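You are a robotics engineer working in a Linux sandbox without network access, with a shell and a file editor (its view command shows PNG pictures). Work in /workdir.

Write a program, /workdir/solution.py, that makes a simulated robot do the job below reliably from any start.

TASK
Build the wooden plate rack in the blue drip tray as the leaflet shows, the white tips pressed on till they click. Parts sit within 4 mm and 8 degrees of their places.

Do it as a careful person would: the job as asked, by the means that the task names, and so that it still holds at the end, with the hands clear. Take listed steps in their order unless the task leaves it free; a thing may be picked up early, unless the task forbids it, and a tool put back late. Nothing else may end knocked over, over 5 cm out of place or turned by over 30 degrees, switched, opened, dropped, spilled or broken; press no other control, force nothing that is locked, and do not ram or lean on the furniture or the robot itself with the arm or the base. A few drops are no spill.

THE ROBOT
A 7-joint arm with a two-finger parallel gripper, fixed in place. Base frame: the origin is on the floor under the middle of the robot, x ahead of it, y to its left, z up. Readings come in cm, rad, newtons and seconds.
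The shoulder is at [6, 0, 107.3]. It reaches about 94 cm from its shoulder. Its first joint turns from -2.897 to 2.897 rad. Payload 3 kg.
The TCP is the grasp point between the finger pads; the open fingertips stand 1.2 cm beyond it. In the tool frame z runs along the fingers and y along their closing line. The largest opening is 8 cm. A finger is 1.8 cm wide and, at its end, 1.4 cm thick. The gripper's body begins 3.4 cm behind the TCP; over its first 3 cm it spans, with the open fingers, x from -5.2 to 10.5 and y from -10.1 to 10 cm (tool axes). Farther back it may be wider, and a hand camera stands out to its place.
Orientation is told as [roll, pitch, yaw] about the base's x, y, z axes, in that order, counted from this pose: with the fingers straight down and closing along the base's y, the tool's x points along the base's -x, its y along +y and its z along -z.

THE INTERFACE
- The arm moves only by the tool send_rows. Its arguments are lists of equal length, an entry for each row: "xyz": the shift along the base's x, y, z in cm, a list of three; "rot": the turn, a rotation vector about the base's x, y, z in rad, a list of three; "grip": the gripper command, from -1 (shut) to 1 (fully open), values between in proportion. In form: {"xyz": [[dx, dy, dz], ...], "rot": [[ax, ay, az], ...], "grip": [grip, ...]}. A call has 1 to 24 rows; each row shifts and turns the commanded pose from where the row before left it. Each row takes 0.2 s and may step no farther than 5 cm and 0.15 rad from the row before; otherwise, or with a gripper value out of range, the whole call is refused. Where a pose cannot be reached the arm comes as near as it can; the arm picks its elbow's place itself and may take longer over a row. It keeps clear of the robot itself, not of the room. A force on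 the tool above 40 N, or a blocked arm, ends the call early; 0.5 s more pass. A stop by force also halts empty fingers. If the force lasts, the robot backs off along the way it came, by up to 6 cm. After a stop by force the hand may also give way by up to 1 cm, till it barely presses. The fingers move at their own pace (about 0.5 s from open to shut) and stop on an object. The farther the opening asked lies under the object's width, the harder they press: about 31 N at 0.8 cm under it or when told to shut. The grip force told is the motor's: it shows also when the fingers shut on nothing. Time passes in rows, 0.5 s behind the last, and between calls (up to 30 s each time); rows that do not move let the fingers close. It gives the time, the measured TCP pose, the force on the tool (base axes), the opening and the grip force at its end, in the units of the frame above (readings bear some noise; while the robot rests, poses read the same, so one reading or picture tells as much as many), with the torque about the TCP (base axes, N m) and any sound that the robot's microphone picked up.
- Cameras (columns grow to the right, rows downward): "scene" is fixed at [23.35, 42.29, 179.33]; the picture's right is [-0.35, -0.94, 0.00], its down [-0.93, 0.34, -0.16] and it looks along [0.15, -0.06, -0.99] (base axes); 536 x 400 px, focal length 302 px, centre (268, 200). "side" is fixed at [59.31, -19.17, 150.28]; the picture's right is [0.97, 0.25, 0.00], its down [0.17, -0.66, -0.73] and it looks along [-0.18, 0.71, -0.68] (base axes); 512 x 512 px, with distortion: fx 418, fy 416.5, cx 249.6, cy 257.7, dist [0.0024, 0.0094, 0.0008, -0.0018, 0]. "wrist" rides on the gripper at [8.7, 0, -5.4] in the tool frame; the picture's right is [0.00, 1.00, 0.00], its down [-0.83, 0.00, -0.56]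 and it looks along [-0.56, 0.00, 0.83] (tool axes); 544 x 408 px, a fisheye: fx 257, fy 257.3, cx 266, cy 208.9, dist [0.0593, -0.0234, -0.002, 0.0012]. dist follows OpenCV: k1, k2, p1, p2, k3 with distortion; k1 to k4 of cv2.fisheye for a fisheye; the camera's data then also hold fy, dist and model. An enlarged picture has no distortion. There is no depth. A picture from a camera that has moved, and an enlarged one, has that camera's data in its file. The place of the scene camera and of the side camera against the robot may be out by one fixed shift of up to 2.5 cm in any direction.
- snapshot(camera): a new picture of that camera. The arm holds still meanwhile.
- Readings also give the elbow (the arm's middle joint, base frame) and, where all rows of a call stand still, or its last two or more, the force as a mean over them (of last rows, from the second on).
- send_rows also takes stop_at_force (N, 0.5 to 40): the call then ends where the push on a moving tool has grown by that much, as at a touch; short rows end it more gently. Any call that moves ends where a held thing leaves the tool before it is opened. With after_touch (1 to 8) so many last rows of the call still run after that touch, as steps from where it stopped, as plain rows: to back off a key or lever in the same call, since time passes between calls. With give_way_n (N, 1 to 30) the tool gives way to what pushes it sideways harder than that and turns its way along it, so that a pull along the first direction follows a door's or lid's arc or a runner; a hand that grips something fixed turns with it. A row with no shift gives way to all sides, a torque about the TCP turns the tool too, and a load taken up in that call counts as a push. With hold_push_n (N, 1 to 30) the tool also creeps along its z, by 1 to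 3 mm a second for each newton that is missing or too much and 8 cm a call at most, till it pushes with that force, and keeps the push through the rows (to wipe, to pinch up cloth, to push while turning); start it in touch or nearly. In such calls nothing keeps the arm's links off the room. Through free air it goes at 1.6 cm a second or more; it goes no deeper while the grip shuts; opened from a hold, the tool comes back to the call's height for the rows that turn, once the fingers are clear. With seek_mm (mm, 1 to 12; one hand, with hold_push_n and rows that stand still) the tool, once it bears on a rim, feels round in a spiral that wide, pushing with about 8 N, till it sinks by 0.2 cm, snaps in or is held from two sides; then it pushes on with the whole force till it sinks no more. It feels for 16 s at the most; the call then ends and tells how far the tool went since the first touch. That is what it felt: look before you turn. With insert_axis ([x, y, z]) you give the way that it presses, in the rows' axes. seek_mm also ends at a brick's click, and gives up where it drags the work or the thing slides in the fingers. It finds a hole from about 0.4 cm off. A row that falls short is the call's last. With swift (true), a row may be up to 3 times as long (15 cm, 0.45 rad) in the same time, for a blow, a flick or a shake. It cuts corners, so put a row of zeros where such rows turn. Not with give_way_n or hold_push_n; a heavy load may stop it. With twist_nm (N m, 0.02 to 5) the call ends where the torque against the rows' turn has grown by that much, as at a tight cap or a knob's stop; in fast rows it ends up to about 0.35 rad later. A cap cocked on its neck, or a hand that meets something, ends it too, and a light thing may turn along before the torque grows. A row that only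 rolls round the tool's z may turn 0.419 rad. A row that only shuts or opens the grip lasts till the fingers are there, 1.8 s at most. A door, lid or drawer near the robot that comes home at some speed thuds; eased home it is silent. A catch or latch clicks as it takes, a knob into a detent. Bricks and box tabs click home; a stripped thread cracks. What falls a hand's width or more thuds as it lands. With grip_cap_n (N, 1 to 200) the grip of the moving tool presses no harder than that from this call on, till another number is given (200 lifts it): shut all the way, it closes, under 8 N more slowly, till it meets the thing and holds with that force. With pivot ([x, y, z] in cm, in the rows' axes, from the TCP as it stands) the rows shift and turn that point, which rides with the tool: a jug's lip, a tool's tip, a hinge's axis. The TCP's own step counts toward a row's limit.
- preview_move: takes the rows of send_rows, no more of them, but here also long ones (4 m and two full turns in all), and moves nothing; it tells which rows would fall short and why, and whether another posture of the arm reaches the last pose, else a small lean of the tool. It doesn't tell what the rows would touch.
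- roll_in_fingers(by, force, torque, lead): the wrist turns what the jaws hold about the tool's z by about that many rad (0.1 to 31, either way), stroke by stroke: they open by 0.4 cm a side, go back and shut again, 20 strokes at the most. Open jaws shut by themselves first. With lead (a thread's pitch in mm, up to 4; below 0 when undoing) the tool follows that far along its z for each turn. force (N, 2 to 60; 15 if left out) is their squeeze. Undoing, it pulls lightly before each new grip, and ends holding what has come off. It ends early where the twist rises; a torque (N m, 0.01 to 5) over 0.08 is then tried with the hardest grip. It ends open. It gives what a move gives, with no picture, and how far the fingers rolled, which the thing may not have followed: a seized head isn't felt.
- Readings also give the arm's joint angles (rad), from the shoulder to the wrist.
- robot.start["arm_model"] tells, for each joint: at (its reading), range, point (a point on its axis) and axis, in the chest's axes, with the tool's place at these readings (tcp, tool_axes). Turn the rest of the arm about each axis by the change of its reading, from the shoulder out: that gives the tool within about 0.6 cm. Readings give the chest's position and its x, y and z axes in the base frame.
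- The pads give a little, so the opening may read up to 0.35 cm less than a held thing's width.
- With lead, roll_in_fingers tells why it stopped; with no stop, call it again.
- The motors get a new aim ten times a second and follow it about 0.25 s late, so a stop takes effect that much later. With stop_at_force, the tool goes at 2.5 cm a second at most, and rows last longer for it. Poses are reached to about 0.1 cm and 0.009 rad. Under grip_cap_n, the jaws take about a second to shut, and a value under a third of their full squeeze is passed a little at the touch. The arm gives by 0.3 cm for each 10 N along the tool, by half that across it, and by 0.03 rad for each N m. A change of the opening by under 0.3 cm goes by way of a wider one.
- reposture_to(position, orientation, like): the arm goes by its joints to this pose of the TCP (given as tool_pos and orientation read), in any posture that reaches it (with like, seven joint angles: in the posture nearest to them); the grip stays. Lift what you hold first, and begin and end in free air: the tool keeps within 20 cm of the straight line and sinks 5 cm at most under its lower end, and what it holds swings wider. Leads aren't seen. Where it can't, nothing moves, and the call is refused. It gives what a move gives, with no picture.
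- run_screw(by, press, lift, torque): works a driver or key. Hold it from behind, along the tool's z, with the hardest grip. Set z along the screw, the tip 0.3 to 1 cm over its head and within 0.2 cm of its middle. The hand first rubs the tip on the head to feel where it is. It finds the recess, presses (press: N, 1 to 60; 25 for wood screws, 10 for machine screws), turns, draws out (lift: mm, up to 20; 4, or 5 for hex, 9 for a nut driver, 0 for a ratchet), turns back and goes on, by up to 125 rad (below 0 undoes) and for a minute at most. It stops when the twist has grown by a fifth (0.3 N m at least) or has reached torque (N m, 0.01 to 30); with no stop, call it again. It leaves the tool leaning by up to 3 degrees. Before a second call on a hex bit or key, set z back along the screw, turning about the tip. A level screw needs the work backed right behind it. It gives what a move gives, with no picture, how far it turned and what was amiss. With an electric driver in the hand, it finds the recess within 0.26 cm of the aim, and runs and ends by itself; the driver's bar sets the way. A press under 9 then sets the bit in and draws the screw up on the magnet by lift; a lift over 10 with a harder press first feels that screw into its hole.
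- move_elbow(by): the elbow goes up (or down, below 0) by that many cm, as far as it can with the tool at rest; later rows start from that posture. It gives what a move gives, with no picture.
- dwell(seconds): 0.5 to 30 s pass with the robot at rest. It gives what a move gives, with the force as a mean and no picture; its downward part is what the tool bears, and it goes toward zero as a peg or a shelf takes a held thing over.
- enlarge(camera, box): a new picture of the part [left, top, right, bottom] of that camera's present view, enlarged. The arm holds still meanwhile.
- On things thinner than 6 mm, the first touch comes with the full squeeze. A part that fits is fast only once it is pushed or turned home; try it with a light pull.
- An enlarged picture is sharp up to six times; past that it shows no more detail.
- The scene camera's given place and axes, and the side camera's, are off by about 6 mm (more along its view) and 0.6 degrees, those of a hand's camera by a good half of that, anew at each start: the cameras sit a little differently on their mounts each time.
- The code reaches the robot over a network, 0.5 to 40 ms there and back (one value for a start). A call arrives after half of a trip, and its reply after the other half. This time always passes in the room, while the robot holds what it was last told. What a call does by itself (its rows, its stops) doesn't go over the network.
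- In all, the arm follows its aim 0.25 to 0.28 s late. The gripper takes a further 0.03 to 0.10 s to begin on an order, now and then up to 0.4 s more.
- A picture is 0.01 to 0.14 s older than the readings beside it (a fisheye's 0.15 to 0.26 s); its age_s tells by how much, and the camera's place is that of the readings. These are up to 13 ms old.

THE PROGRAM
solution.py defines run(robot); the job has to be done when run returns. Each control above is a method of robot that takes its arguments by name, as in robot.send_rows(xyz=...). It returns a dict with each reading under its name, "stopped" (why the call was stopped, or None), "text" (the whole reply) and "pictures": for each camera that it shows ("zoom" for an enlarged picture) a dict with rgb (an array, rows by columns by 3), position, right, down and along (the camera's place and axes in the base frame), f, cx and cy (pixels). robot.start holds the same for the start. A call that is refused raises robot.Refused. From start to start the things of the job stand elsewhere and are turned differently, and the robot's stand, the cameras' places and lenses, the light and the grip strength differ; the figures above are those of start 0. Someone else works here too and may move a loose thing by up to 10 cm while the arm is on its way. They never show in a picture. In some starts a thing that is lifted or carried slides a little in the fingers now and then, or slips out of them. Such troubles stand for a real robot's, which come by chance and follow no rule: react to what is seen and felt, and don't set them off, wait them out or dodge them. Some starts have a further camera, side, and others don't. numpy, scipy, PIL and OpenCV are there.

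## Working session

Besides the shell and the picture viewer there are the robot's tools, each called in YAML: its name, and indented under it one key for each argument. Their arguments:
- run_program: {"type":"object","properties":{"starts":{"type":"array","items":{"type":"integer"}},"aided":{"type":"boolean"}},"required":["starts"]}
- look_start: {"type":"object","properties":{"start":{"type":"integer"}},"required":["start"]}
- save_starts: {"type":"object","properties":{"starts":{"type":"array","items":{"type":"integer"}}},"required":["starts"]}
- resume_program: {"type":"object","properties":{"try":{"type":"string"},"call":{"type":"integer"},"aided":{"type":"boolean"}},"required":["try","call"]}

Start 0 reads:
clock: 0.0
tool_pos: [21.95, 38.71, 105.5]
orientation: [0.0, 0.0, 0.0]
contact_force: [1.0, 0.0, 0.3]
torque: [0.01, -0.03, -0.05]
width: 7.99
grasp_force: 0.1
joint angles: [1.178, -0.372, 0.002, 2.506, 0.0, 1.007, 1.18]
elbow: [4.54, -3.44, 139.76]
chest position: [-0.0, 0.02, 107.32]
chest axes: [[1.0, 0.0, 0.0], [0.0, 1.0, 0.0], [0.0, 0.0, 1.0]]
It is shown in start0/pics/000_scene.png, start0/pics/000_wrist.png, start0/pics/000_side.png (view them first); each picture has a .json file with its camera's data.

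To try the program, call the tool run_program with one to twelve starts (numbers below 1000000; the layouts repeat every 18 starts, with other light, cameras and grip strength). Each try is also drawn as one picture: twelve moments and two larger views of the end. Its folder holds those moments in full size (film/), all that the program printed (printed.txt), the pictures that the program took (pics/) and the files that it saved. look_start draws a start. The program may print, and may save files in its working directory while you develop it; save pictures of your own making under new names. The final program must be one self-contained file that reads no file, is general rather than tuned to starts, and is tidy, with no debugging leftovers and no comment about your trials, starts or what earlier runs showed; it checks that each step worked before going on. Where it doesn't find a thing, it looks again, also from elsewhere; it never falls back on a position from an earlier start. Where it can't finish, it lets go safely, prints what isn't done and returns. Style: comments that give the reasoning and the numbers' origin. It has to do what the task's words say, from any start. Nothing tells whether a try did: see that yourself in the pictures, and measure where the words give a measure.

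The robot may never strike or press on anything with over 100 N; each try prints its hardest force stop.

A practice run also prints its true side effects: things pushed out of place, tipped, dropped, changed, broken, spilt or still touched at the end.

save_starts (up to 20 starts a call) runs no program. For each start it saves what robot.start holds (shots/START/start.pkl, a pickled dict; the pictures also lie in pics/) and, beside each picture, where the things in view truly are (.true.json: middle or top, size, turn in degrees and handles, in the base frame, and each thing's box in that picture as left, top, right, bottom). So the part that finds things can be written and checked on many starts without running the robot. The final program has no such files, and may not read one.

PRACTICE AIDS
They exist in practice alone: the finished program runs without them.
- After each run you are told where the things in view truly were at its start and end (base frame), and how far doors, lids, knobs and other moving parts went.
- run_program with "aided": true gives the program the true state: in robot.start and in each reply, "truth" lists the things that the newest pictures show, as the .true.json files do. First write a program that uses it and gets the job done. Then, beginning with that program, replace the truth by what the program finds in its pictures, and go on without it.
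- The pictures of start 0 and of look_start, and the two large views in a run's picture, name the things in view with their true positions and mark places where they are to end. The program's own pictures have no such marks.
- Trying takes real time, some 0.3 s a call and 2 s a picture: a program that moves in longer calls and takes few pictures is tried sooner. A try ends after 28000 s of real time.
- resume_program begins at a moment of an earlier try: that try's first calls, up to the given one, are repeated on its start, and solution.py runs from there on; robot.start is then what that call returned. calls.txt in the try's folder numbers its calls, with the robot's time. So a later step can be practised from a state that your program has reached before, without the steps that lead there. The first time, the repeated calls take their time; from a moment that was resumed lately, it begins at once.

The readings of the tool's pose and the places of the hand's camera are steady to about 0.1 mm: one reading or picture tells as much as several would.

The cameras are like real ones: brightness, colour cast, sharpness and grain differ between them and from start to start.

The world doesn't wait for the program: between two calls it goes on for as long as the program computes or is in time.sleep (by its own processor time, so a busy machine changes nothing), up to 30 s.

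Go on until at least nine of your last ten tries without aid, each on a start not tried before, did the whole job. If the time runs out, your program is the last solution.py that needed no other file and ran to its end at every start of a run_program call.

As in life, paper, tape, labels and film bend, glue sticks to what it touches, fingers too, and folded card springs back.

```bash
cd /workdir; ls -laR . | head -50; cat start0/pics/*.json; nproc; free -g; python3 -c "import cv2, scipy, numpy; print(cv2.__version__, scipy.__version__, numpy.__version__)"; pip list 2>/dev/null
```

```text
.:
total 16
drwxr-xr-x  4 agent agent 4096 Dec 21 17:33 .
drwxr-xr-x 22 root  root  4096 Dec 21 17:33 ..
drwxr-xr-x  2 agent agent 4096 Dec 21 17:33 pics
drwxr-xr-x  3 agent agent 4096 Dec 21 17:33 start0

./pics:
total 8
drwxr-xr-x 2 agent agent 4096 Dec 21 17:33 .
drwxr-xr-x 4 agent agent 4096 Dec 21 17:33 ..

./start0:
total 12
drwxr-xr-x 3 agent agent 4096 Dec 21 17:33 .
drwxr-xr-x 4 agent agent 4096 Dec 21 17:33 ..
drwxr-xr-x 2 agent agent 4096 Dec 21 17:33 pics

./start0/pics:
total 1016
drwxr-xr-x 2 agent agent   4096 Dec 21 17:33 .
drwxr-xr-x 3 agent agent   4096 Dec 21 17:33 ..
-rw-r--r-- 1 agent agent    196 Jan  1  1970 000_scene.json
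-rw-r--r-- 1 agent agent 327236 Jan  1  1970 000_scene.png
-rw-r--r-- 1 agent agent    273 Jan  1  1970 000_side.json
-rw-r--r-- 1 agent agent 382284 Jan  1  1970 000_side.png
-rw-r--r-- 1 agent agent    264 Jan  1  1970 000_wrist.json
-rw-r--r-- 1 agent agent 304365 Jan  1  1970 000_wrist.png
{"position": [23.35, 42.29, 179.33], "right": [-0.3472, -0.9378, 0.0], "down": [-0.9256, 0.3427, -0.1607], "along": [0.1507, -0.0558, -0.987], "f": 301.7, "cx": 268.0, "cy": 200.0, "age_s": 0.065}{"position": [59.31, -19.17, 150.28], "right": [0.9681, 0.2506, 0.0], "down": [0.1708, -0.6596, -0.732], "along": [-0.1835, 0.7086, -0.6814], "f": 418.0, "cx": 249.6, "cy": 257.7, "fy": 416.5, "dist": [0.0024, 0.0094, 0.0008, -0.0018, 0], "model": "radial", "age_s": 0.115}{"position": [13.36, 38.66, 110.85], "right": [0.0, 1.0, 0.0007], "down": [0.8278, -0.0004, 0.561], "along": [0.561, 0.0005, -0.8278], "f": 257.0, "cx": 266.0, "cy": 208.9, "fy": 257.3, "dist": [0.0593, -0.0234, -0.002, 0.0012], "model": "fisheye", "age_s": 0.188}2
               total        used        free      shared  buff/cache   available
Mem:               3           0           3           0           0           3
Swap:              0           0           0
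4.12.0 1.16.1 2.3.5
```

View /workdir/start0/pics/000_scene.png

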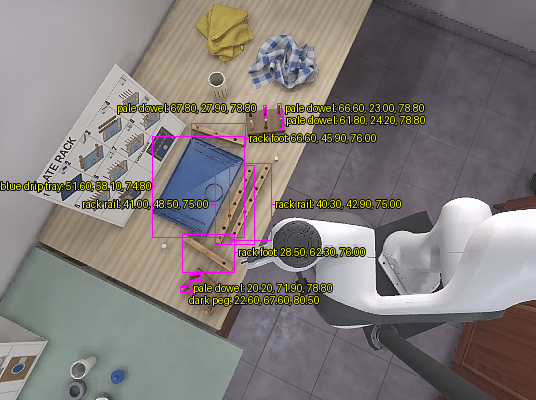

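View /workdir/start0/pics/000_wrist.png

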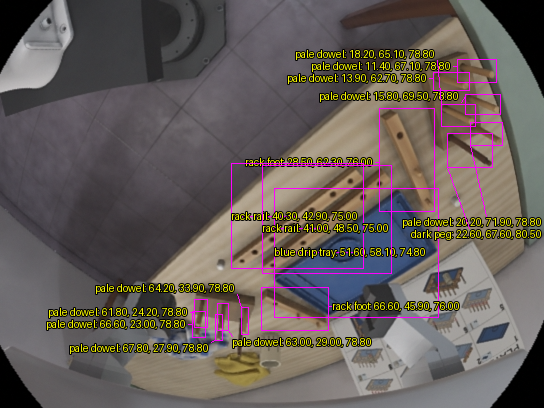

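View /workdir/start0/pics/000_side.png

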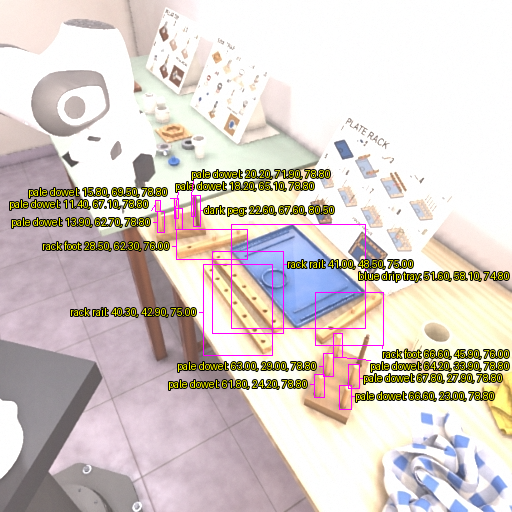

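save_starts:
  starts: [0,1,2,3,4,5,6,7,8,9,10,11,12,13,14,15,16,17]

```text
shots/0: start.pkl, pics/000_scene.true.json, pics/000_wrist.true.json, pics/000_side.true.json
shots/1: start.pkl, pics/000_scene.true.json, pics/000_wrist.true.json, pics/000_side.true.json
shots/2: start.pkl, pics/000_scene.true.json, pics/000_wrist.true.json, pics/000_side.true.json
shots/3: start.pkl, pics/000_scene.true.json, pics/000_wrist.true.json, pics/000_side.true.json
shots/4: start.pkl, pics/000_scene.true.json, pics/000_wrist.true.json, pics/000_side.true.json
shots/5: start.pkl, pics/000_scene.true.json, pics/000_wrist.true.json, pics/000_side.true.json
shots/6: start.pkl, pics/000_scene.true.json, pics/000_wrist.true.json, pics/000_side.true.json
shots/7: start.pkl, pics/000_scene.true.json, pics/000_wrist.true.json, pics/000_side.true.json
shots/8: start.pkl, pics/000_scene.true.json, pics/000_wrist.true.json, pics/000_side.true.json
shots/9: start.pkl, pics/000_scene.true.json, pics/000_wrist.true.json, pics/000_side.true.json
shots/10: start.pkl, pics/000_scene.true.json, pics/000_wrist.true.json, pics/000_side.true.json
shots/11: start.pkl, pics/000_scene.true.json, pics/000_wrist.true.json, pics/000_side.true.json
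shots/12: start.pkl, pics/000_scene.true.json, pics/000_wrist.true.json, pics/000_side.true.json
shots/13: start.pkl, pics/000_scene.true.json, pics/000_wrist.true.json, pics/000_side.true.json
shots/14: start.pkl, pics/000_scene.true.json, pics/000_wrist.true.json, pics/000_side.true.json
shots/15: start.pkl, pics/000_scene.true.json, pics/000_wrist.true.json, pics/000_side.true.json
shots/16: start.pkl, pics/000_scene.true.json, pics/000_wrist.true.json, pics/000_side.true.json
shots/17: start.pkl, pics/000_scene.true.json, pics/000_wrist.true.json, pics/000_side.true.json
```

```bash
cd /workdir; cat > solution.py <<'E'
def run(robot):
    print(robot.start.keys())
    print({k:v for k,v in robot.start.items() if k!='pictures'})
    r=robot.enlarge(camera='side', box=[310,110,460,280])
    print(r['text'])
    print({k:v for k,v in r['pictures']['zoom'].items() if k!='rgb'}, r['pictures']['zoom']['rgb'].shape)
    robot.enlarge(camera='scene', box=[25,60,185,230])
    robot.enlarge(camera='scene', box=[140,100,300,290])
    robot.enlarge(camera='side', box=[190,210,340,370])
    robot.enlarge(camera='side', box=[290,290,400,430])
    robot.enlarge(camera='side', box=[140,180,260,280])
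E
```

```text
(no output)
```

run_program:
  starts: [0]
  aided: true

```text
start 0: the program ran to its end; ended at 0 s after 6 calls; force stops 0; side effects: none; picture: runs/002_start0/film.png
truly, at the start (base frame, cm): blue drip tray middle [51.6, 58.1, 74.8], turned -45.0 degrees; rack foot middle [28.5, 62.3, 76.0], turned -52.0 degrees; rack rail middle [40.3, 42.9, 75.0], turned -45.0 degrees; pale dowel middle [11.4, 67.1, 78.8], turned -61.0 degrees; pale dowel middle [13.9, 62.7, 78.8], turned -61.0 degrees; pale dowel middle [15.8, 69.5, 78.8], turned -61.0 degrees; pale dowel middle [18.2, 65.1, 78.8], turned -61.0 degrees; pale dowel middle [20.2, 71.9, 78.8], turned -61.0 degrees; dark peg middle [22.6, 67.6, 80.5], turned -61.0 degrees; rack foot middle [66.6, 45.9, 76.0], turned -38.0 degrees; rack rail middle [41.0, 48.5, 75.0], turned -43.0 degrees; pale dowel middle [61.8, 24.2, 78.8], turned -14.0 degrees; pale dowel middle [66.6, 23.0, 78.8], turned -14.0 degrees; pale dowel middle [63.0, 29.0, 78.8], turned -14.0 degrees; pale dowel middle [67.8, 27.9, 78.8], turned -14.0 degrees; pale dowel middle [64.2, 33.9, 78.8], turned -14.0 degrees
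truly, at the end (base frame, cm): blue drip tray middle [51.6, 58.1, 74.8], turned -45.0 degrees; rack foot middle [28.5, 62.3, 76.0], turned -52.0 degrees; rack rail middle [40.3, 42.9, 75.0], turned -45.0 degrees; pale dowel middle [11.4, 67.1, 78.8], turned -61.0 degrees; pale dowel middle [13.9, 62.7, 78.8], turned -61.0 degrees; pale dowel middle [15.8, 69.5, 78.8], turned -61.0 degrees; pale dowel middle [18.2, 65.1, 78.8], turned -61.0 degrees; pale dowel middle [20.2, 71.9, 78.8], turned -61.0 degrees; dark peg middle [22.6, 67.6, 80.5], turned -61.0 degrees; rack foot middle [66.6, 45.9, 76.0], turned -38.0 degrees; rack rail middle [41.0, 48.5, 75.0], turned -43.0 degrees; pale dowel middle [61.8, 24.2, 78.8], turned -14.0 degrees; pale dowel middle [66.6, 23.0, 78.8], turned -14.0 degrees; pale dowel middle [63.0, 29.0, 78.8], turned -14.0 degrees; pale dowel middle [67.8, 27.9, 78.8], turned -14.0 degrees; pale dowel middle [64.2, 33.9, 78.8], turned -14.0 degrees
me': 'pale dowel', 'centre': [15.8, 69.5, 78.8], 'size': [1.0, 1.0, 8.5], 'yaw': -61.0, 'tilt': 0, 'foot_top_z': [74.6, 83.1]}, {'name': 'pale dowel', 'centre': [18.2, 65.1, 78.8], 'size': [1.0, 1.0, 8.5], 'yaw': -61.0, 'tilt': 0, 'foot_top_z': [74.6, 83.1]}, {'name': 'pale dowel', 'centre': [20.2, 71.9, 78.8], 'size': [1.0, 1.0, 8.5], 'yaw': -61.0, 'tilt': 0, 'foot_top_z': [74.6, 83.1]}, {'name': 'dark peg', 'centre': [22.6, 67.6, 80.5], 'size': [1.0, 1.0, 11.8], 'yaw': -61.0, 'tilt': 0, 'foot_top_z': [74.6, 86.4]}, {'name': 'rack foot', 'centre': [66.6, 45.9, 76.0], 'size': [2.0, 19.7, 4.0], 'yaw': -38.0, 'tilt': 0, 'foot_top_z': [74.0, 78.0]}, {'name': 'rack rail', 'centre': [41.0, 48.5, 75.0], 'size': [28.6, 2.2, 2.0], 'yaw': -43.0, 'tilt': 0, 'foot_top_z': [74.0, 76.0]}, {'name': 'pale dowel',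 'centre': [61.8, 24.2, 78.8], 'size': [1.0, 1.0, 8.5], 'yaw': -14.0, 'tilt': 0, 'foot_top_z': [74.6, 83.1]}, {'name': 'pale dowel', 'centre': [66.6, 23.0, 78.8], 'size': [1.0, 1.0, 8.5], 'yaw': -14.0, 'tilt': 0, 'foot_top_z': [74.6, 83.1]}, {'name': 'pale dowel', 'centre': [63.0, 29.0, 78.8], 'size': [1.0, 1.0, 8.5], 'yaw': -14.0, 'tilt': 0, 'foot_top_z': [74.6, 83.1]}, {'name': 'pale dowel', 'centre': [67.8, 27.9, 78.8], 'size': [1.0, 1.0, 8.5], 'yaw': -14.0, 'tilt': 0, 'foot_top_z': [74.6, 83.1]}, {'name': 'pale dowel', 'centre': [64.2, 33.9, 78.8], 'size': [1.0, 1.0, 8.5], 'yaw': -14.0, 'tilt': 0, 'foot_top_z': [74.6, 83.1]}], 'arm_model': {'at': [1.1781, -0.37228, 0.00175, 2.50647, 0.0007, 1.00758, 1.17914], 'range': [[-2.86234, 2.86234], [-1.72788, 1.72788], [-2.86234, 2.86234], [0.10472, 3.03687], [-2.86234, 2.86234], [-0.57596, 3.12414], [-3.64774, 2.07694]], 'point': [[6.0, 0.0, 0.0], [6.0, 0.0, 0.0], [1.6, -10.62, 29.44], [4.53, -3.51, 32.44], [18.59, 30.57, 18.91], [18.59, 30.57, 18.91], [21.95, 38.7, 8.2]], 'axis': [[0.0, 0.0, 1.0], [-0.9239, 0.3827, 0.0], [-0.1392, -0.336, 0.9315], [-0.9245, 0.3812, -0.0006], [0.3226, 0.7815, -0.534], [-0.9243, 0.3816, 0.0], [-0.0001, -0.0001, -1.0]], 'slides': [False, False, False, False, False, False, False], 'tcp': [21.95, 38.7, -1.8], 'tool_axes': [[-1.0, -0.0001, 0.0001], [-0.0001, 1.0, -0.0001], [-0.0001, -0.0001, -1.0]]}}
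3.00 times; it has an f, cx and cy of its own
{'position': array([ 59.31, -19.17, 150.28]), 'right': array([0.9681, 0.2506, 0.    ]), 'down': array([ 0.1708, -0.6596, -0.732 ]), 'along': array([-0.1835,  0.7086, -0.6814]), 'f': 1253.2, 'cx': -150.6, 'cy': 444.9, 'age_s': 0.078} (512, 512, 3)
```

```bash
cd /workdir; ls -R runs | head -60; cat runs/002_start0/calls.txt; head -c 1500 runs/002_start0/printed.txt; cat shots/0/pics/000_scene.true.json; ls shots/*/pics
```

```text
runs:
002_start0

runs/002_start0:
calls.txt
film
film.png
pics
printed.txt
solution.py

runs/002_start0/film:
00_0s.png
01_0s.png
02_0s.png
03_0s.png
04_0s.png
05_0s.png
06_0s.png
07_0s.png
08_0s.png
09_0s.png
10_0s.png
11_0s.png

runs/002_start0/pics:
000_scene.json
000_scene.png
000_side.json
000_side.png
000_wrist.json
000_wrist.png
001_zoom.json
001_zoom.png
002_zoom.json
002_zoom.png
003_zoom.json
003_zoom.png
004_zoom.json
004_zoom.png
005_zoom.json
005_zoom.png
006_zoom.json
006_zoom.png
1 0.0 s enlarge
2 0.1 s enlarge
3 0.1 s enlarge
4 0.1 s enlarge
5 0.1 s enlarge
6 0.1 s enlarge
dict_keys(['stopped', 'text', 'clock', 'tool_pos', 'orientation', 'contact_force', 'torque', 'width', 'grasp_force', 'joint angles', 'elbow', 'chest position', 'chest axes', 'truth', 'pictures', 'arm_model'])
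{'stopped': None, 'text': 'clock: 0.0\ntool_pos: [21.95, 38.71, 105.5]\norientation: [0.0, 0.0, 0.0]\ncontact_force: [1.0, 0.0, 0.3]\ntorque: [0.01, -0.03, -0.05]\nwidth: 7.99\ngrasp_force: 0.1\njoint angles: [1.178, -0.372, 0.002, 2.506, 0.0, 1.007, 1.18]\nelbow: [4.54, -3.44, 139.76]\nchest position: [-0.0, 0.02, 107.32]\nchest axes: [[1.0, 0.0, 0.0], [0.0, 1.0, 0.0], [0.0, 0.0, 1.0]]', 'clock': 0.0, 'tool_pos': [21.95, 38.71, 105.5], 'orientation': [0.0, 0.0, 0.0], 'contact_force': [1.0, 0.0, 0.3], 'torque': [0.01, -0.03, -0.05], 'width': 7.99, 'grasp_force': 0.1, 'joint angles': [1.178, -0.372, 0.002, 2.506, 0.0, 1.007, 1.18], 'elbow': [4.54, -3.44, 139.76], 'chest position': [-0.0, 0.02, 107.32], 'chest axes': [[1.0, 0.0, 0.0], [0.0, 1.0, 0.0], [0.0, 0.0, 1.0]], 'truth': [{'name': 'blue drip tray', 'centre': [51.6, 58.1, 74.8], 'size': [30.6, 20.6, 1.6], 'yaw': -45.0, 'tilt': 0, 'foot_top_z': [74.0, 75.6]}, {'name': 'rack foot', 'centre': [28.5, 62.3, 76.0], 'size': [2.0, 19.7, 4.0], 'yaw': -52.0, 'tilt': 0, 'foot_top_z': [74.0, 78.0]}, {'name': 'rack rail', 'centre': [40.3, 42.9, 75.0], 'size': [28.6, 2.2, 2.0], 'yaw': -45.0, 'tilt': 0, 'foot_top_z': [74.0, 76.0]}, {'name': 'pale dowel', 'centre': [11.4, 67.1, 78.8], 'size': [1.0, 1.0, 8.5], 'yaw': -61.0, 'tilt': 0{"time_s": 0.0, "things": [{"name": "blue drip tray", "centre": [51.6, 58.1, 74.8], "size": [30.6, 20.6, 1.6], "yaw": -45.0, "tilt": 0, "foot_top_z": [74.0, 75.6], "box": [152, 136, 244, 237]}, {"name": "rack foot", "centre": [28.5, 62.3, 76.0], "size": [2.0, 19.7, 4.0], "yaw": -52.0, "tilt": 0, "foot_top_z": [74.0, 78.0], "box": [182, 234, 234, 272]}, {"name": "rack rail", "centre": [40.3, 42.9, 75.0], "size": [28.6, 2.2, 2.0], "yaw": -45.0, "tilt": 0, "foot_top_z": [74.0, 76.0], "box": [229, 163, 271, 240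]}, {"name": "pale dowel", "centre": [11.4, 67.1, 78.8], "size": [1.0, 1.0, 8.5], "yaw": -61.0, "tilt": 0, "foot_top_z": [74.6, 83.1]}, {"name": "pale dowel", "centre": [13.9, 62.7, 78.8], "size": [1.0, 1.0, 8.5], "yaw": -61.0, "tilt": 0, "foot_top_z": [74.6, 83.1]}, {"name": "pale dowel", "centre": [15.8, 69.5, 78.8], "size": [1.0, 1.0, 8.5], "yaw": -61.0, "tilt": 0, "foot_top_z": [74.6, 83.1]}, {"name": "pale dowel", "centre": [18.2, 65.1, 78.8], "size": [1.0, 1.0, 8.5], "yaw": -61.0, "tilt": 0, "foot_top_z": [74.6, 83.1]}, {"name": "pale dowel", "centre": [20.2, 71.9, 78.8], "size": [1.0, 1.0, 8.5], "yaw": -61.0, "tilt": 0, "foot_top_z": [74.6, 83.1], "box": [180, 286, 189, 292]}, {"name": "dark peg", "centre": [22.6, 67.6, 80.5], "size": [1.0, 1.0, 11.8], "yaw": -61.0, "tilt": 0, "foot_top_z": [74.6, 86.4], "box": [189, 274, 200, 280]}, {"name": "rack foot", "centre": [66.6, 45.9, 76.0], "size": [2.0, 19.7, 4.0], "yaw": -38.0, "tilt": 0, "foot_top_z": [74.0, 78.0], "box": [191, 123, 245, 147]}, {"name": "rack rail", "centre": [41.0, 48.5, 75.0], "size": [28.6, 2.2, 2.0], "yaw": -43.0, "tilt": 0, "foot_top_z": [74.0, 76.0], "box": [215, 165, 254, 244]}, {"name": "pale dowel", "centre": [61.8, 24.2, 78.8], "size": [1.0, 1.0, 8.5], "yaw": -14.0, "tilt": 0, "foot_top_z": [74.6, 83.1], "box": [279, 117, 282, 128]}, {"name": "pale dowel", "centre": [66.6, 23.0, 78.8], "size": [1.0, 1.0, 8.5], "yaw": -14.0, "tilt": 0, "foot_top_z": [74.6, 83.1], "box": [277, 103, 281, 114]}, {"name": "pale dowel", "centre": [63.0, 29.0, 78.8], "size": [1.0, 1.0, 8.5], "yaw": -14.0, "tilt": 0, "foot_top_z": [74.6, 83.1]}, {"name": "pale dowel", "centre": [67.8, 27.9, 78.8], "size": [1.0, 1.0, 8.5], "yaw": -14.0, "tilt": 0, "foot_top_z": [74.6, 83.1], "box": [263, 105, 266, 116]}, {"name": "pale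 dowel", "centre": [64.2, 33.9, 78.8], "size": [1.0, 1.0, 8.5], "yaw": -14.0, "tilt": 0, "foot_top_z": [74.6, 83.1]}]}shots/0/pics:
000_scene.json
000_scene.png
000_scene.true.json
000_side.json
000_side.png
000_side.true.json
000_wrist.json
000_wrist.png
000_wrist.true.json

shots/1/pics:
000_scene.json
000_scene.png
000_scene.true.json
000_side.json
000_side.png
000_side.true.json
000_wrist.json
000_wrist.png
000_wrist.true.json

shots/10/pics:
000_scene.json
000_scene.png
000_scene.true.json
000_side.json
000_side.png
000_side.true.json
000_wrist.json
000_wrist.png
000_wrist.true.json

shots/11/pics:
000_scene.json
000_scene.png
000_scene.true.json
000_side.json
000_side.png
000_side.true.json
000_wrist.json
000_wrist.png
000_wrist.true.json

shots/12/pics:
000_scene.json
000_scene.png
000_scene.true.json
000_side.json
000_side.png
000_side.true.json
000_wrist.json
000_wrist.png
000_wrist.true.json

shots/13/pics:
000_scene.json
000_scene.png
000_scene.true.json
000_side.json
000_side.png
000_side.true.json
000_wrist.json
000_wrist.png
000_wrist.true.json

shots/14/pics:
000_scene.json
000_scene.png
000_scene.true.json
000_side.json
000_side.png
000_side.true.json
000_wrist.json
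000_wrist.png
000_wrist.true.json

shots/15/pics:
000_scene.json
000_scene.png
000_scene.true.json
000_side.json
000_side.png
000_side.true.json
000_wrist.json
000_wrist.png
000_wrist.true.json

shots/16/pics:
000_scene.json
000_scene.png
000_scene.true.json
000_side.json
000_side.png
000_side.true.json
000_wrist.json
000_wrist.png
000_wrist.true.json

shots/17/pics:
000_scene.json
000_scene.png
000_scene.true.json
000_side.json
000_side.png
000_side.true.json
000_wrist.json
000_wrist.png
000_wrist.true.json

shots/2/pics:
000_scene.json
000_scene.png
000_scene.true.json
000_side.json
000_side.png
000_side.true.json
000_wrist.json
000_wrist.png
000_wrist.true.json

shots/3/pics:
000_scene.json
000_scene.png
000_scene.true.json
000_side.json
000_side.png
000_side.true.json
000_wrist.json
000_wrist.png
000_wrist.true.json

shots/4/pics:
000_scene.json
000_scene.png
000_scene.true.json
000_side.json
000_side.png
000_side.true.json
000_wrist.json
000_wrist.png
000_wrist.true.json

shots/5/pics:
000_scene.json
000_scene.png
000_scene.true.json
000_side.json
000_side.png
000_side.true.json
000_wrist.json
000_wrist.png
000_wrist.true.json

shots/6/pics:
000_scene.json
000_scene.png
000_scene.true.json
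000_side.json
000_side.png
000_side.true.json
000_wrist.json
000_wrist.png
000_wrist.true.json

shots/7/pics:
000_scene.json
000_scene.png
000_scene.true.json
000_side.json
000_side.png
000_side.true.json
000_wrist.json
000_wrist.png
000_wrist.true.json

shots/8/pics:
000_scene.json
000_scene.png
000_scene.true.json
000_side.json
000_side.png
000_side.true.json
000_wrist.json
000_wrist.png
000_wrist.true.json

shots/9/pics:
000_scene.json
000_scene.png
000_scene.true.json
000_side.json
000_side.png
000_side.true.json
000_wrist.json
000_wrist.png
000_wrist.true.json
```

View /workdir/runs/002_start0/pics/001_zoom.png

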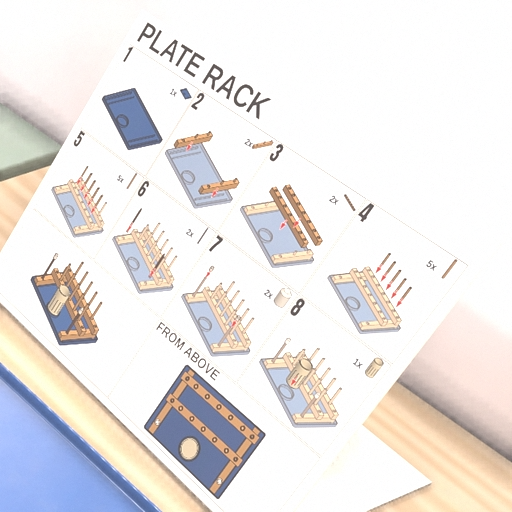

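View /workdir/runs/002_start0/pics/002_zoom.png

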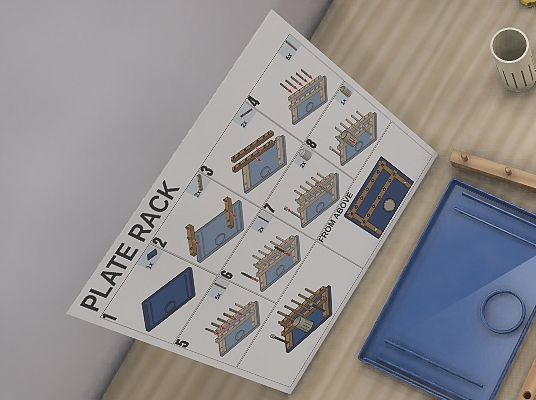

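View /workdir/runs/002_start0/pics/003_zoom.png

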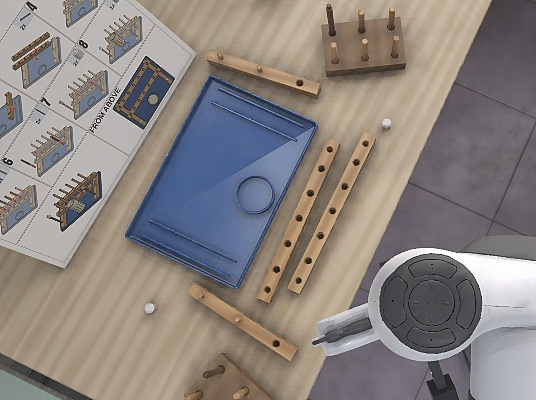

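View /workdir/runs/002_start0/pics/004_zoom.png

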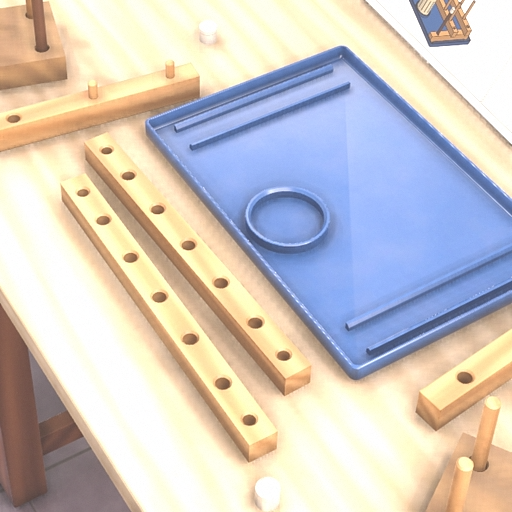

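View /workdir/runs/002_start0/film.png

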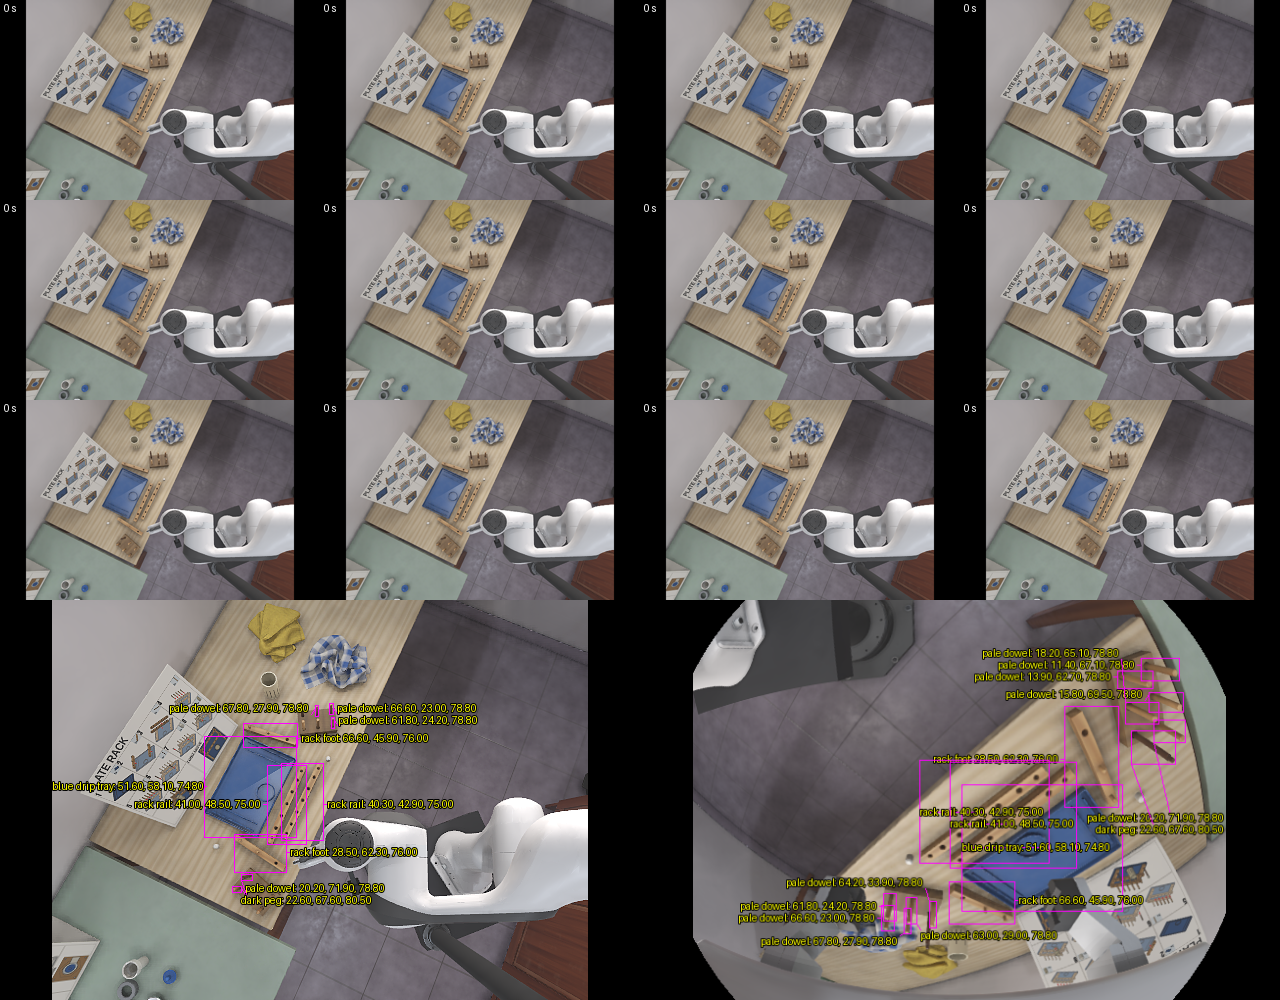

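```bash
cd /workdir; cat > ov.py <<'E'
import pickle, json, numpy as np, cv2
ims=[]
for s in range(18):
    d=pickle.load(open(f'shots/{s}/start.pkl','rb'))
    print(s,d['tool_pos'],d['orientation'],d['joint angles'],d['chest position'],list(d['pictures']))
    p=d['pictures']['scene']; print('   scene',p['position'],p['along'],p['f'],p['rgb'].shape, p.get('dist'))
    p=d['pictures']['wrist']; print('   wrist',p['position'],p['along'],p['f'],p['rgb'].shape, p.get('dist'),p['cx'],p['cy'])
    th={}
    for c in d['pictures']:
        for t in json.load(open(f'shots/{s}/pics/000_{c}.true.json'))['things']:
            th[(t['name'],tuple(t['centre']))]=t
    for k,t in sorted(th.items()):
        if 'pale' in t['name']: continue
        print('     ',t['name'],t['centre'],t['size'],t['yaw'])
    print('      pale',sum('pale' in k[0] for k in th), set(tuple(t['size']) for k,t in th.items() if 'pale' in k[0]))
    im=d['pictures']['scene']['rgb'][:,:,::-1].copy(); im=cv2.resize(im,(536,400)); cv2.putText(im,str(s),(5,25),0,1,(0,0,255),2); ims.append(im)
for k in range(3):
    cv2.imwrite(f'pics/ov{k}.png',np.vstack([np.hstack(ims[k*6+i*3:k*6+i*3+3]) for i in range(2)]))
E
python3 ov.py
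```

```text
0 [21.95, 38.71, 105.5] [0.0, 0.0, 0.0] [1.178, -0.372, 0.002, 2.506, 0.0, 1.007, 1.18] [-0.0, 0.02, 107.32] ['scene', 'wrist', 'side']
   scene [ 23.35  42.29 179.33] [ 0.1507 -0.0558 -0.987 ] 301.7 (400, 536, 3) None
   wrist [ 13.36  38.66 110.85] [ 5.610e-01  5.000e-04 -8.278e-01] 257.0 (408, 544, 3) [ 0.0593 -0.0234 -0.002   0.0012] 266.0 208.9
      blue drip tray [51.6, 58.1, 74.8] [30.6, 20.6, 1.6] -45.0
      dark peg [22.6, 67.6, 80.5] [1.0, 1.0, 11.8] -61.0
      rack foot [28.5, 62.3, 76.0] [2.0, 19.7, 4.0] -52.0
      rack foot [66.6, 45.9, 76.0] [2.0, 19.7, 4.0] -38.0
      rack rail [40.3, 42.9, 75.0] [28.6, 2.2, 2.0] -45.0
      rack rail [41.0, 48.5, 75.0] [28.6, 2.2, 2.0] -43.0
      pale 10 {(1.0, 1.0, 8.5)}
1 [27.03, 31.15, 99.59] [0.0, 0.0, 0.0] [0.965, -0.424, 0.012, 2.717, 0.007, 0.848, 0.972] [0.0, 0.01, 107.31] ['scene', 'wrist', 'side']
   scene [ 47.06   6.76 205.68] [-0.082   0.3071 -0.9481] 490.8 (400, 536, 3) None
   wrist [ 18.39  31.08 104.93] [ 0.5631  0.001  -0.8264] 257.0 (408, 544, 3) [ 0.0593 -0.0234 -0.002   0.0012] 266.0 208.9
      blue drip tray [46.1, 55.4, 74.8] [30.6, 20.6, 1.6] -49.0
      dark peg [22.0, 76.2, 80.5] [1.0, 1.0, 11.8] -58.0
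      rack foot [32.5, 71.9, 76.0] [2.0, 19.7, 4.0] 134.0
      rack foot [68.5, 40.3, 76.0] [2.0, 19.7, 4.0] -38.0
      rack rail [19.8, 49.7, 75.0] [28.6, 2.2, 2.0] 136.0
      rack rail [29.3, 48.6, 75.0] [28.6, 2.2, 2.0] -41.0
      pale 10 {(1.0, 1.0, 8.5)}
2 [41.63, 37.43, 100.24] [0.0, 0.0, 0.0] [0.81, -0.009, 0.002, 2.267, 0.0, 0.883, 0.81] [-0.01, -0.01, 107.28] ['scene', 'wrist', 'side']
   scene [ 19.23  22.38 169.96] [ 0.3206  0.2438 -0.9153] 471.4 (400, 536, 3) None
   wrist [ 32.94  37.38 105.59] [ 5.625e-01 -2.000e-04 -8.267e-01] 257.0 (408, 544, 3) [ 0.0593 -0.0234 -0.002   0.0012] 266.0 208.9
      blue drip tray [51.6, 52.5, 74.8] [30.6, 20.6, 1.6] -41.0
      dark peg [32.3, 76.3, 80.5] [1.0, 1.0, 11.8] -33.0
      rack foot [29.8, 60.9, 76.0] [2.0, 19.7, 4.0] -47.0
      rack foot [63.1, 36.9, 76.0] [2.0, 19.7, 4.0] -44.0
      rack rail [32.4, 39.6, 75.0] [28.6, 2.2, 2.0] 134.0
      rack rail [44.1, 36.5, 75.0] [28.6, 2.2, 2.0] -45.0
      pale 10 {(1.0, 1.0, 8.5)}
3 [17.26, 44.04, 107.45] [0.0, 0.0, 0.0] [1.319, -0.279, 0.002, 2.368, 0.0, 1.054, 1.321] [-0.0, -0.01, 107.29] ['scene', 'wrist', 'side']
   scene [ 46.59   4.23 172.37] [-0.0224  0.3132 -0.9494] 336.0 (400, 536, 3) None
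   wrist [  8.65  44.01 112.79] [ 5.625e-01 -7.000e-04 -8.268e-01] 257.0 (408, 544, 3) [ 0.0593 -0.0234 -0.002   0.0012] 266.0 208.9
      blue drip tray [53.4, 47.0, 74.8] [30.6, 20.6, 1.6] -44.0
      dark peg [32.9, 63.7, 80.5] [1.0, 1.0, 11.8] -29.0
      rack foot [38.6, 71.5, 76.0] [2.0, 19.7, 4.0] -165.0
      rack foot [58.0, 24.6, 76.0] [2.0, 19.7, 4.0] -52.0
      rack rail [35.8, 33.7, 75.0] [28.6, 2.2, 2.0] -39.0
      rack rail [43.0, 36.8, 75.0] [28.6, 2.2, 2.0] -44.0
      pale 10 {(1.0, 1.0, 8.5)}
4 [38.29, 30.09, 99.66] [0.0, 0.0, 0.0] [0.745, -0.216, 0.005, 2.52, 0.002, 0.838, 0.749] [0.0, 0.0, 107.29] ['scene', 'wrist', 'side']
   scene [ 49.54  30.51 178.55] [-0.0187  0.0744 -0.9971] 365.2 (400, 536, 3) None
   wrist [ 29.72  30.1  104.99] [ 5.614e-01 -8.000e-04 -8.276e-01] 257.0 (408, 544, 3) [ 0.0593 -0.0234 -0.002   0.0012] 266.0 208.9
      blue drip tray [62.8, 52.0, 74.8] [30.6, 20.6, 1.6] -48.0
      dark peg [38.1, 67.7, 80.5] [1.0, 1.0, 11.8] -42.0
      rack foot [48.8, 68.5, 76.0] [2.0, 19.7, 4.0] -55.0
      rack foot [78.6, 36.0, 76.0] [2.0, 19.7, 4.0] -46.0
      rack rail [45.0, 39.7, 75.0] [28.6, 2.2, 2.0] -39.0
      rack rail [53.4, 39.3, 75.0] [28.6, 2.2, 2.0] -47.0
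      pale 10 {(1.0, 1.0, 8.5)}
5 [37.39, 41.67, 106.46] [0.0, 0.0, 0.0] [0.916, -0.07, 0.009, 2.168, 0.0, 1.042, 0.925] [-0.0, 0.01, 107.29] ['scene', 'wrist', 'side']
   scene [ 35.76  45.8  179.99] [ 0.0672 -0.1005 -0.9927] 358.0 (400, 536, 3) None
   wrist [ 28.63  41.72 111.81] [ 5.627e-01 -8.000e-04 -8.267e-01] 257.0 (408, 544, 3) [ 0.0593 -0.0234 -0.002   0.0012] 266.0 208.9
      blue drip tray [49.1, 51.3, 74.8] [30.6, 20.6, 1.6] -45.0
      dark peg [26.3, 67.6, 80.5] [1.0, 1.0, 11.8] -46.0
      rack foot [29.1, 62.8, 76.0] [2.0, 19.7, 4.0] -48.0
      rack foot [64.3, 31.7, 76.0] [2.0, 19.7, 4.0] -45.0
      rack rail [32.3, 40.0, 75.0] [28.6, 2.2, 2.0] -50.0
      rack rail [37.1, 42.8, 75.0] [28.6, 2.2, 2.0] -43.0
      pale 10 {(1.0, 1.0, 8.5)}
6 [46.02, 15.34, 103.45] [0.0, 0.0, 0.0] [0.344, -0.314, 0.021, 2.51, 0.007, 0.946, 0.36] [0.0, -0.0, 107.3] ['scene', 'wrist', 'side']
   scene [ 35.53  18.83 173.32] [ 0.0668  0.3949 -0.9163] 521.3 (400, 536, 3) None
   wrist [ 37.39  15.43 108.79] [ 5.622e-01  7.000e-04 -8.270e-01] 257.0 (408, 544, 3) [ 0.0593 -0.0234 -0.002   0.0012] 266.0 208.9
      blue drip tray [55.2, 64.3, 74.8] [30.6, 20.6, 1.6] -47.0
      dark peg [30.9, 71.4, 80.5] [1.0, 1.0, 11.8] -37.0
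      rack foot [37.9, 83.2, 76.0] [2.0, 19.7, 4.0] -179.0
      rack foot [66.8, 47.7, 76.0] [2.0, 19.7, 4.0] -45.0
      rack rail [40.0, 47.5, 75.0] [28.6, 2.2, 2.0] -47.0
      rack rail [47.9, 47.1, 75.0] [28.6, 2.2, 2.0] -41.0
      pale 10 {(1.0, 1.0, 8.5)}
7 [39.73, 27.91, 100.48] [0.0, 0.0, 0.0] [0.686, -0.241, 0.003, 2.522, 0.002, 0.86, 0.689] [-0.01, 0.0, 107.3] ['scene', 'wrist', 'side']
   scene [ 40.38 -20.18 172.75] [ 0.2774  0.2243 -0.9342] 278.5 (400, 536, 3) None
   wrist [ 31.05  27.84 105.81] [ 0.5626  0.0016 -0.8268] 257.0 (408, 544, 3) [ 0.0593 -0.0234 -0.002   0.0012] 266.0 208.9
      blue drip tray [70.8, 10.8, 74.8] [30.6, 20.6, 1.6] -95.0
      dark peg [65.9, 37.2, 80.5] [1.0, 1.0, 11.8] -110.0
      rack foot [57.1, -26.1, 76.0] [2.0, 19.7, 4.0] -93.0
      rack foot [73.1, 31.3, 76.0] [2.0, 19.7, 4.0] -90.0
      rack rail [50.2, 16.0, 75.0] [28.6, 2.2, 2.0] -92.0
      rack rail [55.3, 13.8, 75.0] [28.6, 2.2, 2.0] -93.0
      pale 10 {(1.0, 1.0, 8.5)}
8 [16.47, 45.0, 98.38] [0.0, 0.0, 0.0] [1.34, -0.133, 0.002, 2.468, 0.0, 0.806, 1.342] [0.0, 0.0, 107.3] ['scene', 'wrist', 'side']
   scene [ 38.54  19.03 174.8 ] [ 0.0899  0.2402 -0.9666] 380.9 (400, 536, 3) None
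   wrist [  7.87  44.93 103.73] [ 0.5619 -0.0018 -0.8272] 257.0 (408, 544, 3) [ 0.0593 -0.0234 -0.002   0.0012] 266.0 208.9
      blue drip tray [52.3, 62.1, 74.8] [30.6, 20.6, 1.6] -45.0
      dark peg [31.3, 76.2, 80.5] [1.0, 1.0, 11.8] -69.0
      rack foot [39.3, 75.9, 76.0] [2.0, 19.7, 4.0] -42.0
      rack foot [61.1, 44.0, 76.0] [2.0, 19.7, 4.0] -49.0
      rack rail [34.2, 51.6, 75.0] [28.6, 2.2, 2.0] -47.0
      rack rail [42.3, 50.4, 75.0] [28.6, 2.2, 2.0] -46.0
      pale 10 {(1.0, 1.0, 8.5)}
9 [17.33, 36.09, 99.9] [0.0, 0.0, 0.0] [1.243, -0.422, 0.024, 2.707, 0.014, 0.857, 1.257] [0.01, 0.0, 107.3] ['scene', 'wrist', 'side']
   scene [ 24.11  14.01 170.14] [ 0.2608  0.2855 -0.9222] 492.7 (400, 536, 3) None
   wrist [  8.63  36.01 105.24] [ 5.626e-01 -6.000e-04 -8.267e-01] 257.0 (408, 544, 3) [ 0.0593 -0.0234 -0.002   0.0012] 266.0 208.9
      blue drip tray [53.2, 47.9, 74.8] [30.6, 20.6, 1.6] -48.0
      dark peg [29.4, 64.1, 80.5] [1.0, 1.0, 11.8] -41.0
      rack foot [42.2, 68.2, 76.0] [2.0, 19.7, 4.0] -47.0
      rack foot [65.3, 31.8, 76.0] [2.0, 19.7, 4.0] -45.0
      rack rail [23.7, 48.0, 75.0] [28.6, 2.2, 2.0] -42.0
      rack rail [43.8, 35.9, 75.0] [28.6, 2.2, 2.0] -41.0
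      pale 10 {(1.0, 1.0, 8.5)}
10 [10.02, 42.42, 100.06] [0.0, 0.0, 0.0] [1.271, -0.274, 0.206, 2.562, 0.073, 0.85, 1.421] [0.01, 0.02, 107.29] ['scene', 'wrist', 'side']
   scene [ 34.79  35.19 181.64] [ 0.166   0.0897 -0.982 ] 479.7 (400, 536, 3) None
   wrist [  1.41  42.35 105.4 ] [ 5.629e-01  8.000e-04 -8.265e-01] 257.0 (408, 544, 3) [ 0.0593 -0.0234 -0.002   0.0012] 266.0 208.9
      blue drip tray [54.2, 56.4, 74.8] [30.6, 20.6, 1.6] -51.0
      dark peg [32.4, 73.4, 80.5] [1.0, 1.0, 11.8] -45.0
      rack foot [41.2, 73.2, 76.0] [2.0, 19.7, 4.0] 146.0
      rack foot [83.9, 41.7, 76.0] [2.0, 19.7, 4.0] 37.0
      rack rail [38.0, 38.8, 75.0] [28.6, 2.2, 2.0] -42.0
      rack rail [40.7, 45.1, 75.0] [28.6, 2.2, 2.0] -48.0
      pale 10 {(1.0, 1.0, 8.5)}
11 [37.38, 30.92, 99.68] [0.0, 0.0, 0.0] [0.763, -0.218, 0.016, 2.522, 0.005, 0.838, 0.775] [0.01, -0.01, 107.3] ['scene', 'wrist', 'side']
   scene [ 32.53  35.14 179.76] [ 0.1863  0.0883 -0.9785] 440.8 (400, 536, 3) None
   wrist [ 28.69  30.93 104.91] [ 0.5625 -0.0011 -0.8268] 257.0 (408, 544, 3) [ 0.0593 -0.0234 -0.002   0.0012] 266.0 208.9
      blue drip tray [54.9, 55.6, 74.8] [30.6, 20.6, 1.6] -48.0
      dark peg [33.3, 76.9, 80.5] [1.0, 1.0, 11.8] -22.0
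      rack foot [39.9, 68.0, 76.0] [2.0, 19.7, 4.0] -45.0
      rack foot [69.6, 41.4, 76.0] [2.0, 19.7, 4.0] -43.0
      rack rail [34.0, 44.8, 75.0] [28.6, 2.2, 2.0] -47.0
      rack rail [44.3, 44.7, 75.0] [28.6, 2.2, 2.0] -40.0
      pale 10 {(1.0, 1.0, 8.5)}
12 [36.36, 32.12, 107.28] [0.0, 0.0, 0.0] [0.784, -0.318, 0.028, 2.409, 0.01, 1.051, 0.806] [0.01, -0.0, 107.29] ['scene', 'wrist', 'side']
   scene [ 43.09  24.01 174.67] [-0.0053  0.1586 -0.9873] 351.2 (400, 536, 3) None
   wrist [ 27.65  32.05 112.6 ] [ 5.617e-01 -3.000e-04 -8.273e-01] 257.0 (408, 544, 3) [ 0.0593 -0.0234 -0.002   0.0012] 266.0 208.9
      blue drip tray [54.9, 54.6, 74.8] [30.6, 20.6, 1.6] -45.0
      dark peg [30.0, 69.3, 80.5] [1.0, 1.0, 11.8] -44.0
      rack foot [40.2, 78.1, 76.0] [2.0, 19.7, 4.0] -176.0
      rack foot [71.5, 43.1, 76.0] [2.0, 19.7, 4.0] -45.0
      rack rail [43.5, 35.9, 75.0] [28.6, 2.2, 2.0] -43.0
      rack rail [43.6, 43.1, 75.0] [28.6, 2.2, 2.0] -45.0
      pale 10 {(1.0, 1.0, 8.5)}
13 [47.2, 11.2, 104.23] [0.0, 0.0, 0.0] [0.265, -0.33, 0.002, 2.503, 0.0, 0.969, 0.265] [-0.01, 0.01, 107.32] ['scene', 'wrist', 'side']
   scene [  1.45  31.74 205.34] [ 0.3089  0.0923 -0.9466] 549.5 (400, 536, 3) None
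   wrist [ 38.51  11.29 109.57] [ 5.624e-01  2.000e-04 -8.268e-01] 257.0 (408, 544, 3) [ 0.0593 -0.0234 -0.002   0.0012] 266.0 208.9
      blue drip tray [53.5, 46.0, 74.8] [30.6, 20.6, 1.6] -45.0
      dark peg [30.0, 62.4, 80.5] [1.0, 1.0, 11.8] -38.0
      rack foot [39.1, 62.7, 76.0] [2.0, 19.7, 4.0] -43.0
      rack foot [70.3, 32.9, 76.0] [2.0, 19.7, 4.0] -35.0
      rack rail [26.4, 43.1, 75.0] [28.6, 2.2, 2.0] 137.0
      rack rail [40.1, 39.0, 75.0] [28.6, 2.2, 2.0] -45.0
      pale 10 {(1.0, 1.0, 8.5)}
14 [0.11, 39.88, 100.72] [0.0, 0.0, 0.0] [1.059, -0.44, 0.656, 2.611, 0.333, 0.915, 1.459] [-0.0, 0.0, 107.3] ['scene', 'wrist', 'side']
   scene [ 34.23  21.36 174.96] [ 0.0374  0.2267 -0.9732] 343.1 (400, 536, 3) None
   wrist [ -8.46  39.94 106.05] [ 5.620e-01  8.000e-04 -8.271e-01] 257.0 (408, 544, 3) [ 0.0593 -0.0234 -0.002   0.0012] 266.0 208.9
      blue drip tray [48.5, 52.9, 74.8] [30.6, 20.6, 1.6] -42.0
      dark peg [26.6, 66.5, 80.5] [1.0, 1.0, 11.8] -45.0
      rack foot [35.6, 67.2, 76.0] [2.0, 19.7, 4.0] 130.0
      rack foot [70.5, 46.3, 76.0] [2.0, 19.7, 4.0] -39.0
      rack rail [31.0, 39.4, 75.0] [28.6, 2.2, 2.0] -43.0
      rack rail [37.9, 40.5, 75.0] [28.6, 2.2, 2.0] -45.0
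      pale 10 {(1.0, 1.0, 8.5)}
15 [2.37, 54.09, 107.96] [0.0, 0.0, 0.0] [1.51, -0.023, 0.127, 2.073, 0.003, 1.091, 1.635] [0.01, 0.01, 107.31] ['scene', 'wrist', 'side']
   scene [ 29.62  11.4  172.15] [ 0.0232  0.337  -0.9412] 395.8 (400, 536, 3) None
   wrist [ -6.23  54.16 113.28] [ 0.5621 -0.0012 -0.8271] 257.0 (408, 544, 3) [ 0.0593 -0.0234 -0.002   0.0012] 266.0 208.9
      blue drip tray [44.8, 52.2, 74.8] [30.6, 20.6, 1.6] -48.0
      dark peg [22.1, 69.0, 80.5] [1.0, 1.0, 11.8] -54.0
      rack foot [22.6, 60.1, 76.0] [2.0, 19.7, 4.0] -38.0
      rack foot [58.2, 37.5, 76.0] [2.0, 19.7, 4.0] -40.0
      rack rail [32.3, 39.9, 75.0] [28.6, 2.2, 2.0] -41.0
      rack rail [36.3, 28.3, 75.0] [28.6, 2.2, 2.0] -43.0
      pale 10 {(1.0, 1.0, 8.5)}
16 [49.62, 15.68, 101.25] [-0.001, 0.0, 0.0] [0.346, -0.176, 0.0, 2.431, 0.0, 0.887, 0.346] [-0.0, 0.0, 107.29] ['scene', 'wrist', 'side']
   scene [ 33.85  27.35 179.44] [ 0.0837  0.2742 -0.958 ] 461.3 (400, 536, 3) None
   wrist [ 41.05  15.68 106.6 ] [ 5.622e-01  5.000e-04 -8.270e-01] 257.0 (408, 544, 3) [ 0.0593 -0.0234 -0.002   0.0012] 266.0 208.9
      blue drip tray [56.7, 53.3, 74.8] [30.6, 20.6, 1.6] -47.0
      dark peg [27.0, 64.9, 80.5] [1.0, 1.0, 11.8] -47.0
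      rack foot [41.4, 70.7, 76.0] [2.0, 19.7, 4.0] -50.0
      rack foot [60.9, 19.2, 76.0] [2.0, 19.7, 4.0] 61.0
      rack rail [35.0, 44.1, 75.0] [28.6, 2.2, 2.0] 136.0
      rack rail [40.0, 45.7, 75.0] [28.6, 2.2, 2.0] -47.0
      pale 10 {(1.0, 1.0, 8.5)}
17 [48.68, 25.14, 105.77] [0.0, 0.0, 0.0] [0.531, -0.14, 0.002, 2.265, 0.0, 1.014, 0.532] [0.01, 0.01, 107.29] ['scene', 'wrist', 'side']
   scene [ 40.98  28.77 175.34] [ 0.1335  0.0733 -0.9883] 437.0 (400, 536, 3) None
   wrist [ 40.04  25.1  111.1 ] [ 0.5632  0.0017 -0.8263] 257.0 (408, 544, 3) [ 0.0593 -0.0234 -0.002   0.0012] 266.0 208.9
      blue drip tray [57.5, 46.7, 74.8] [30.6, 20.6, 1.6] -51.0
      dark peg [40.6, 66.9, 80.5] [1.0, 1.0, 11.8] -49.0
      rack foot [44.0, 62.1, 76.0] [2.0, 19.7, 4.0] -42.0
      rack foot [72.0, 30.9, 76.0] [2.0, 19.7, 4.0] -45.0
      rack rail [37.0, 33.8, 75.0] [28.6, 2.2, 2.0] -41.0
      rack rail [48.1, 31.4, 75.0] [28.6, 2.2, 2.0] -47.0
      pale 10 {(1.0, 1.0, 8.5)}
```

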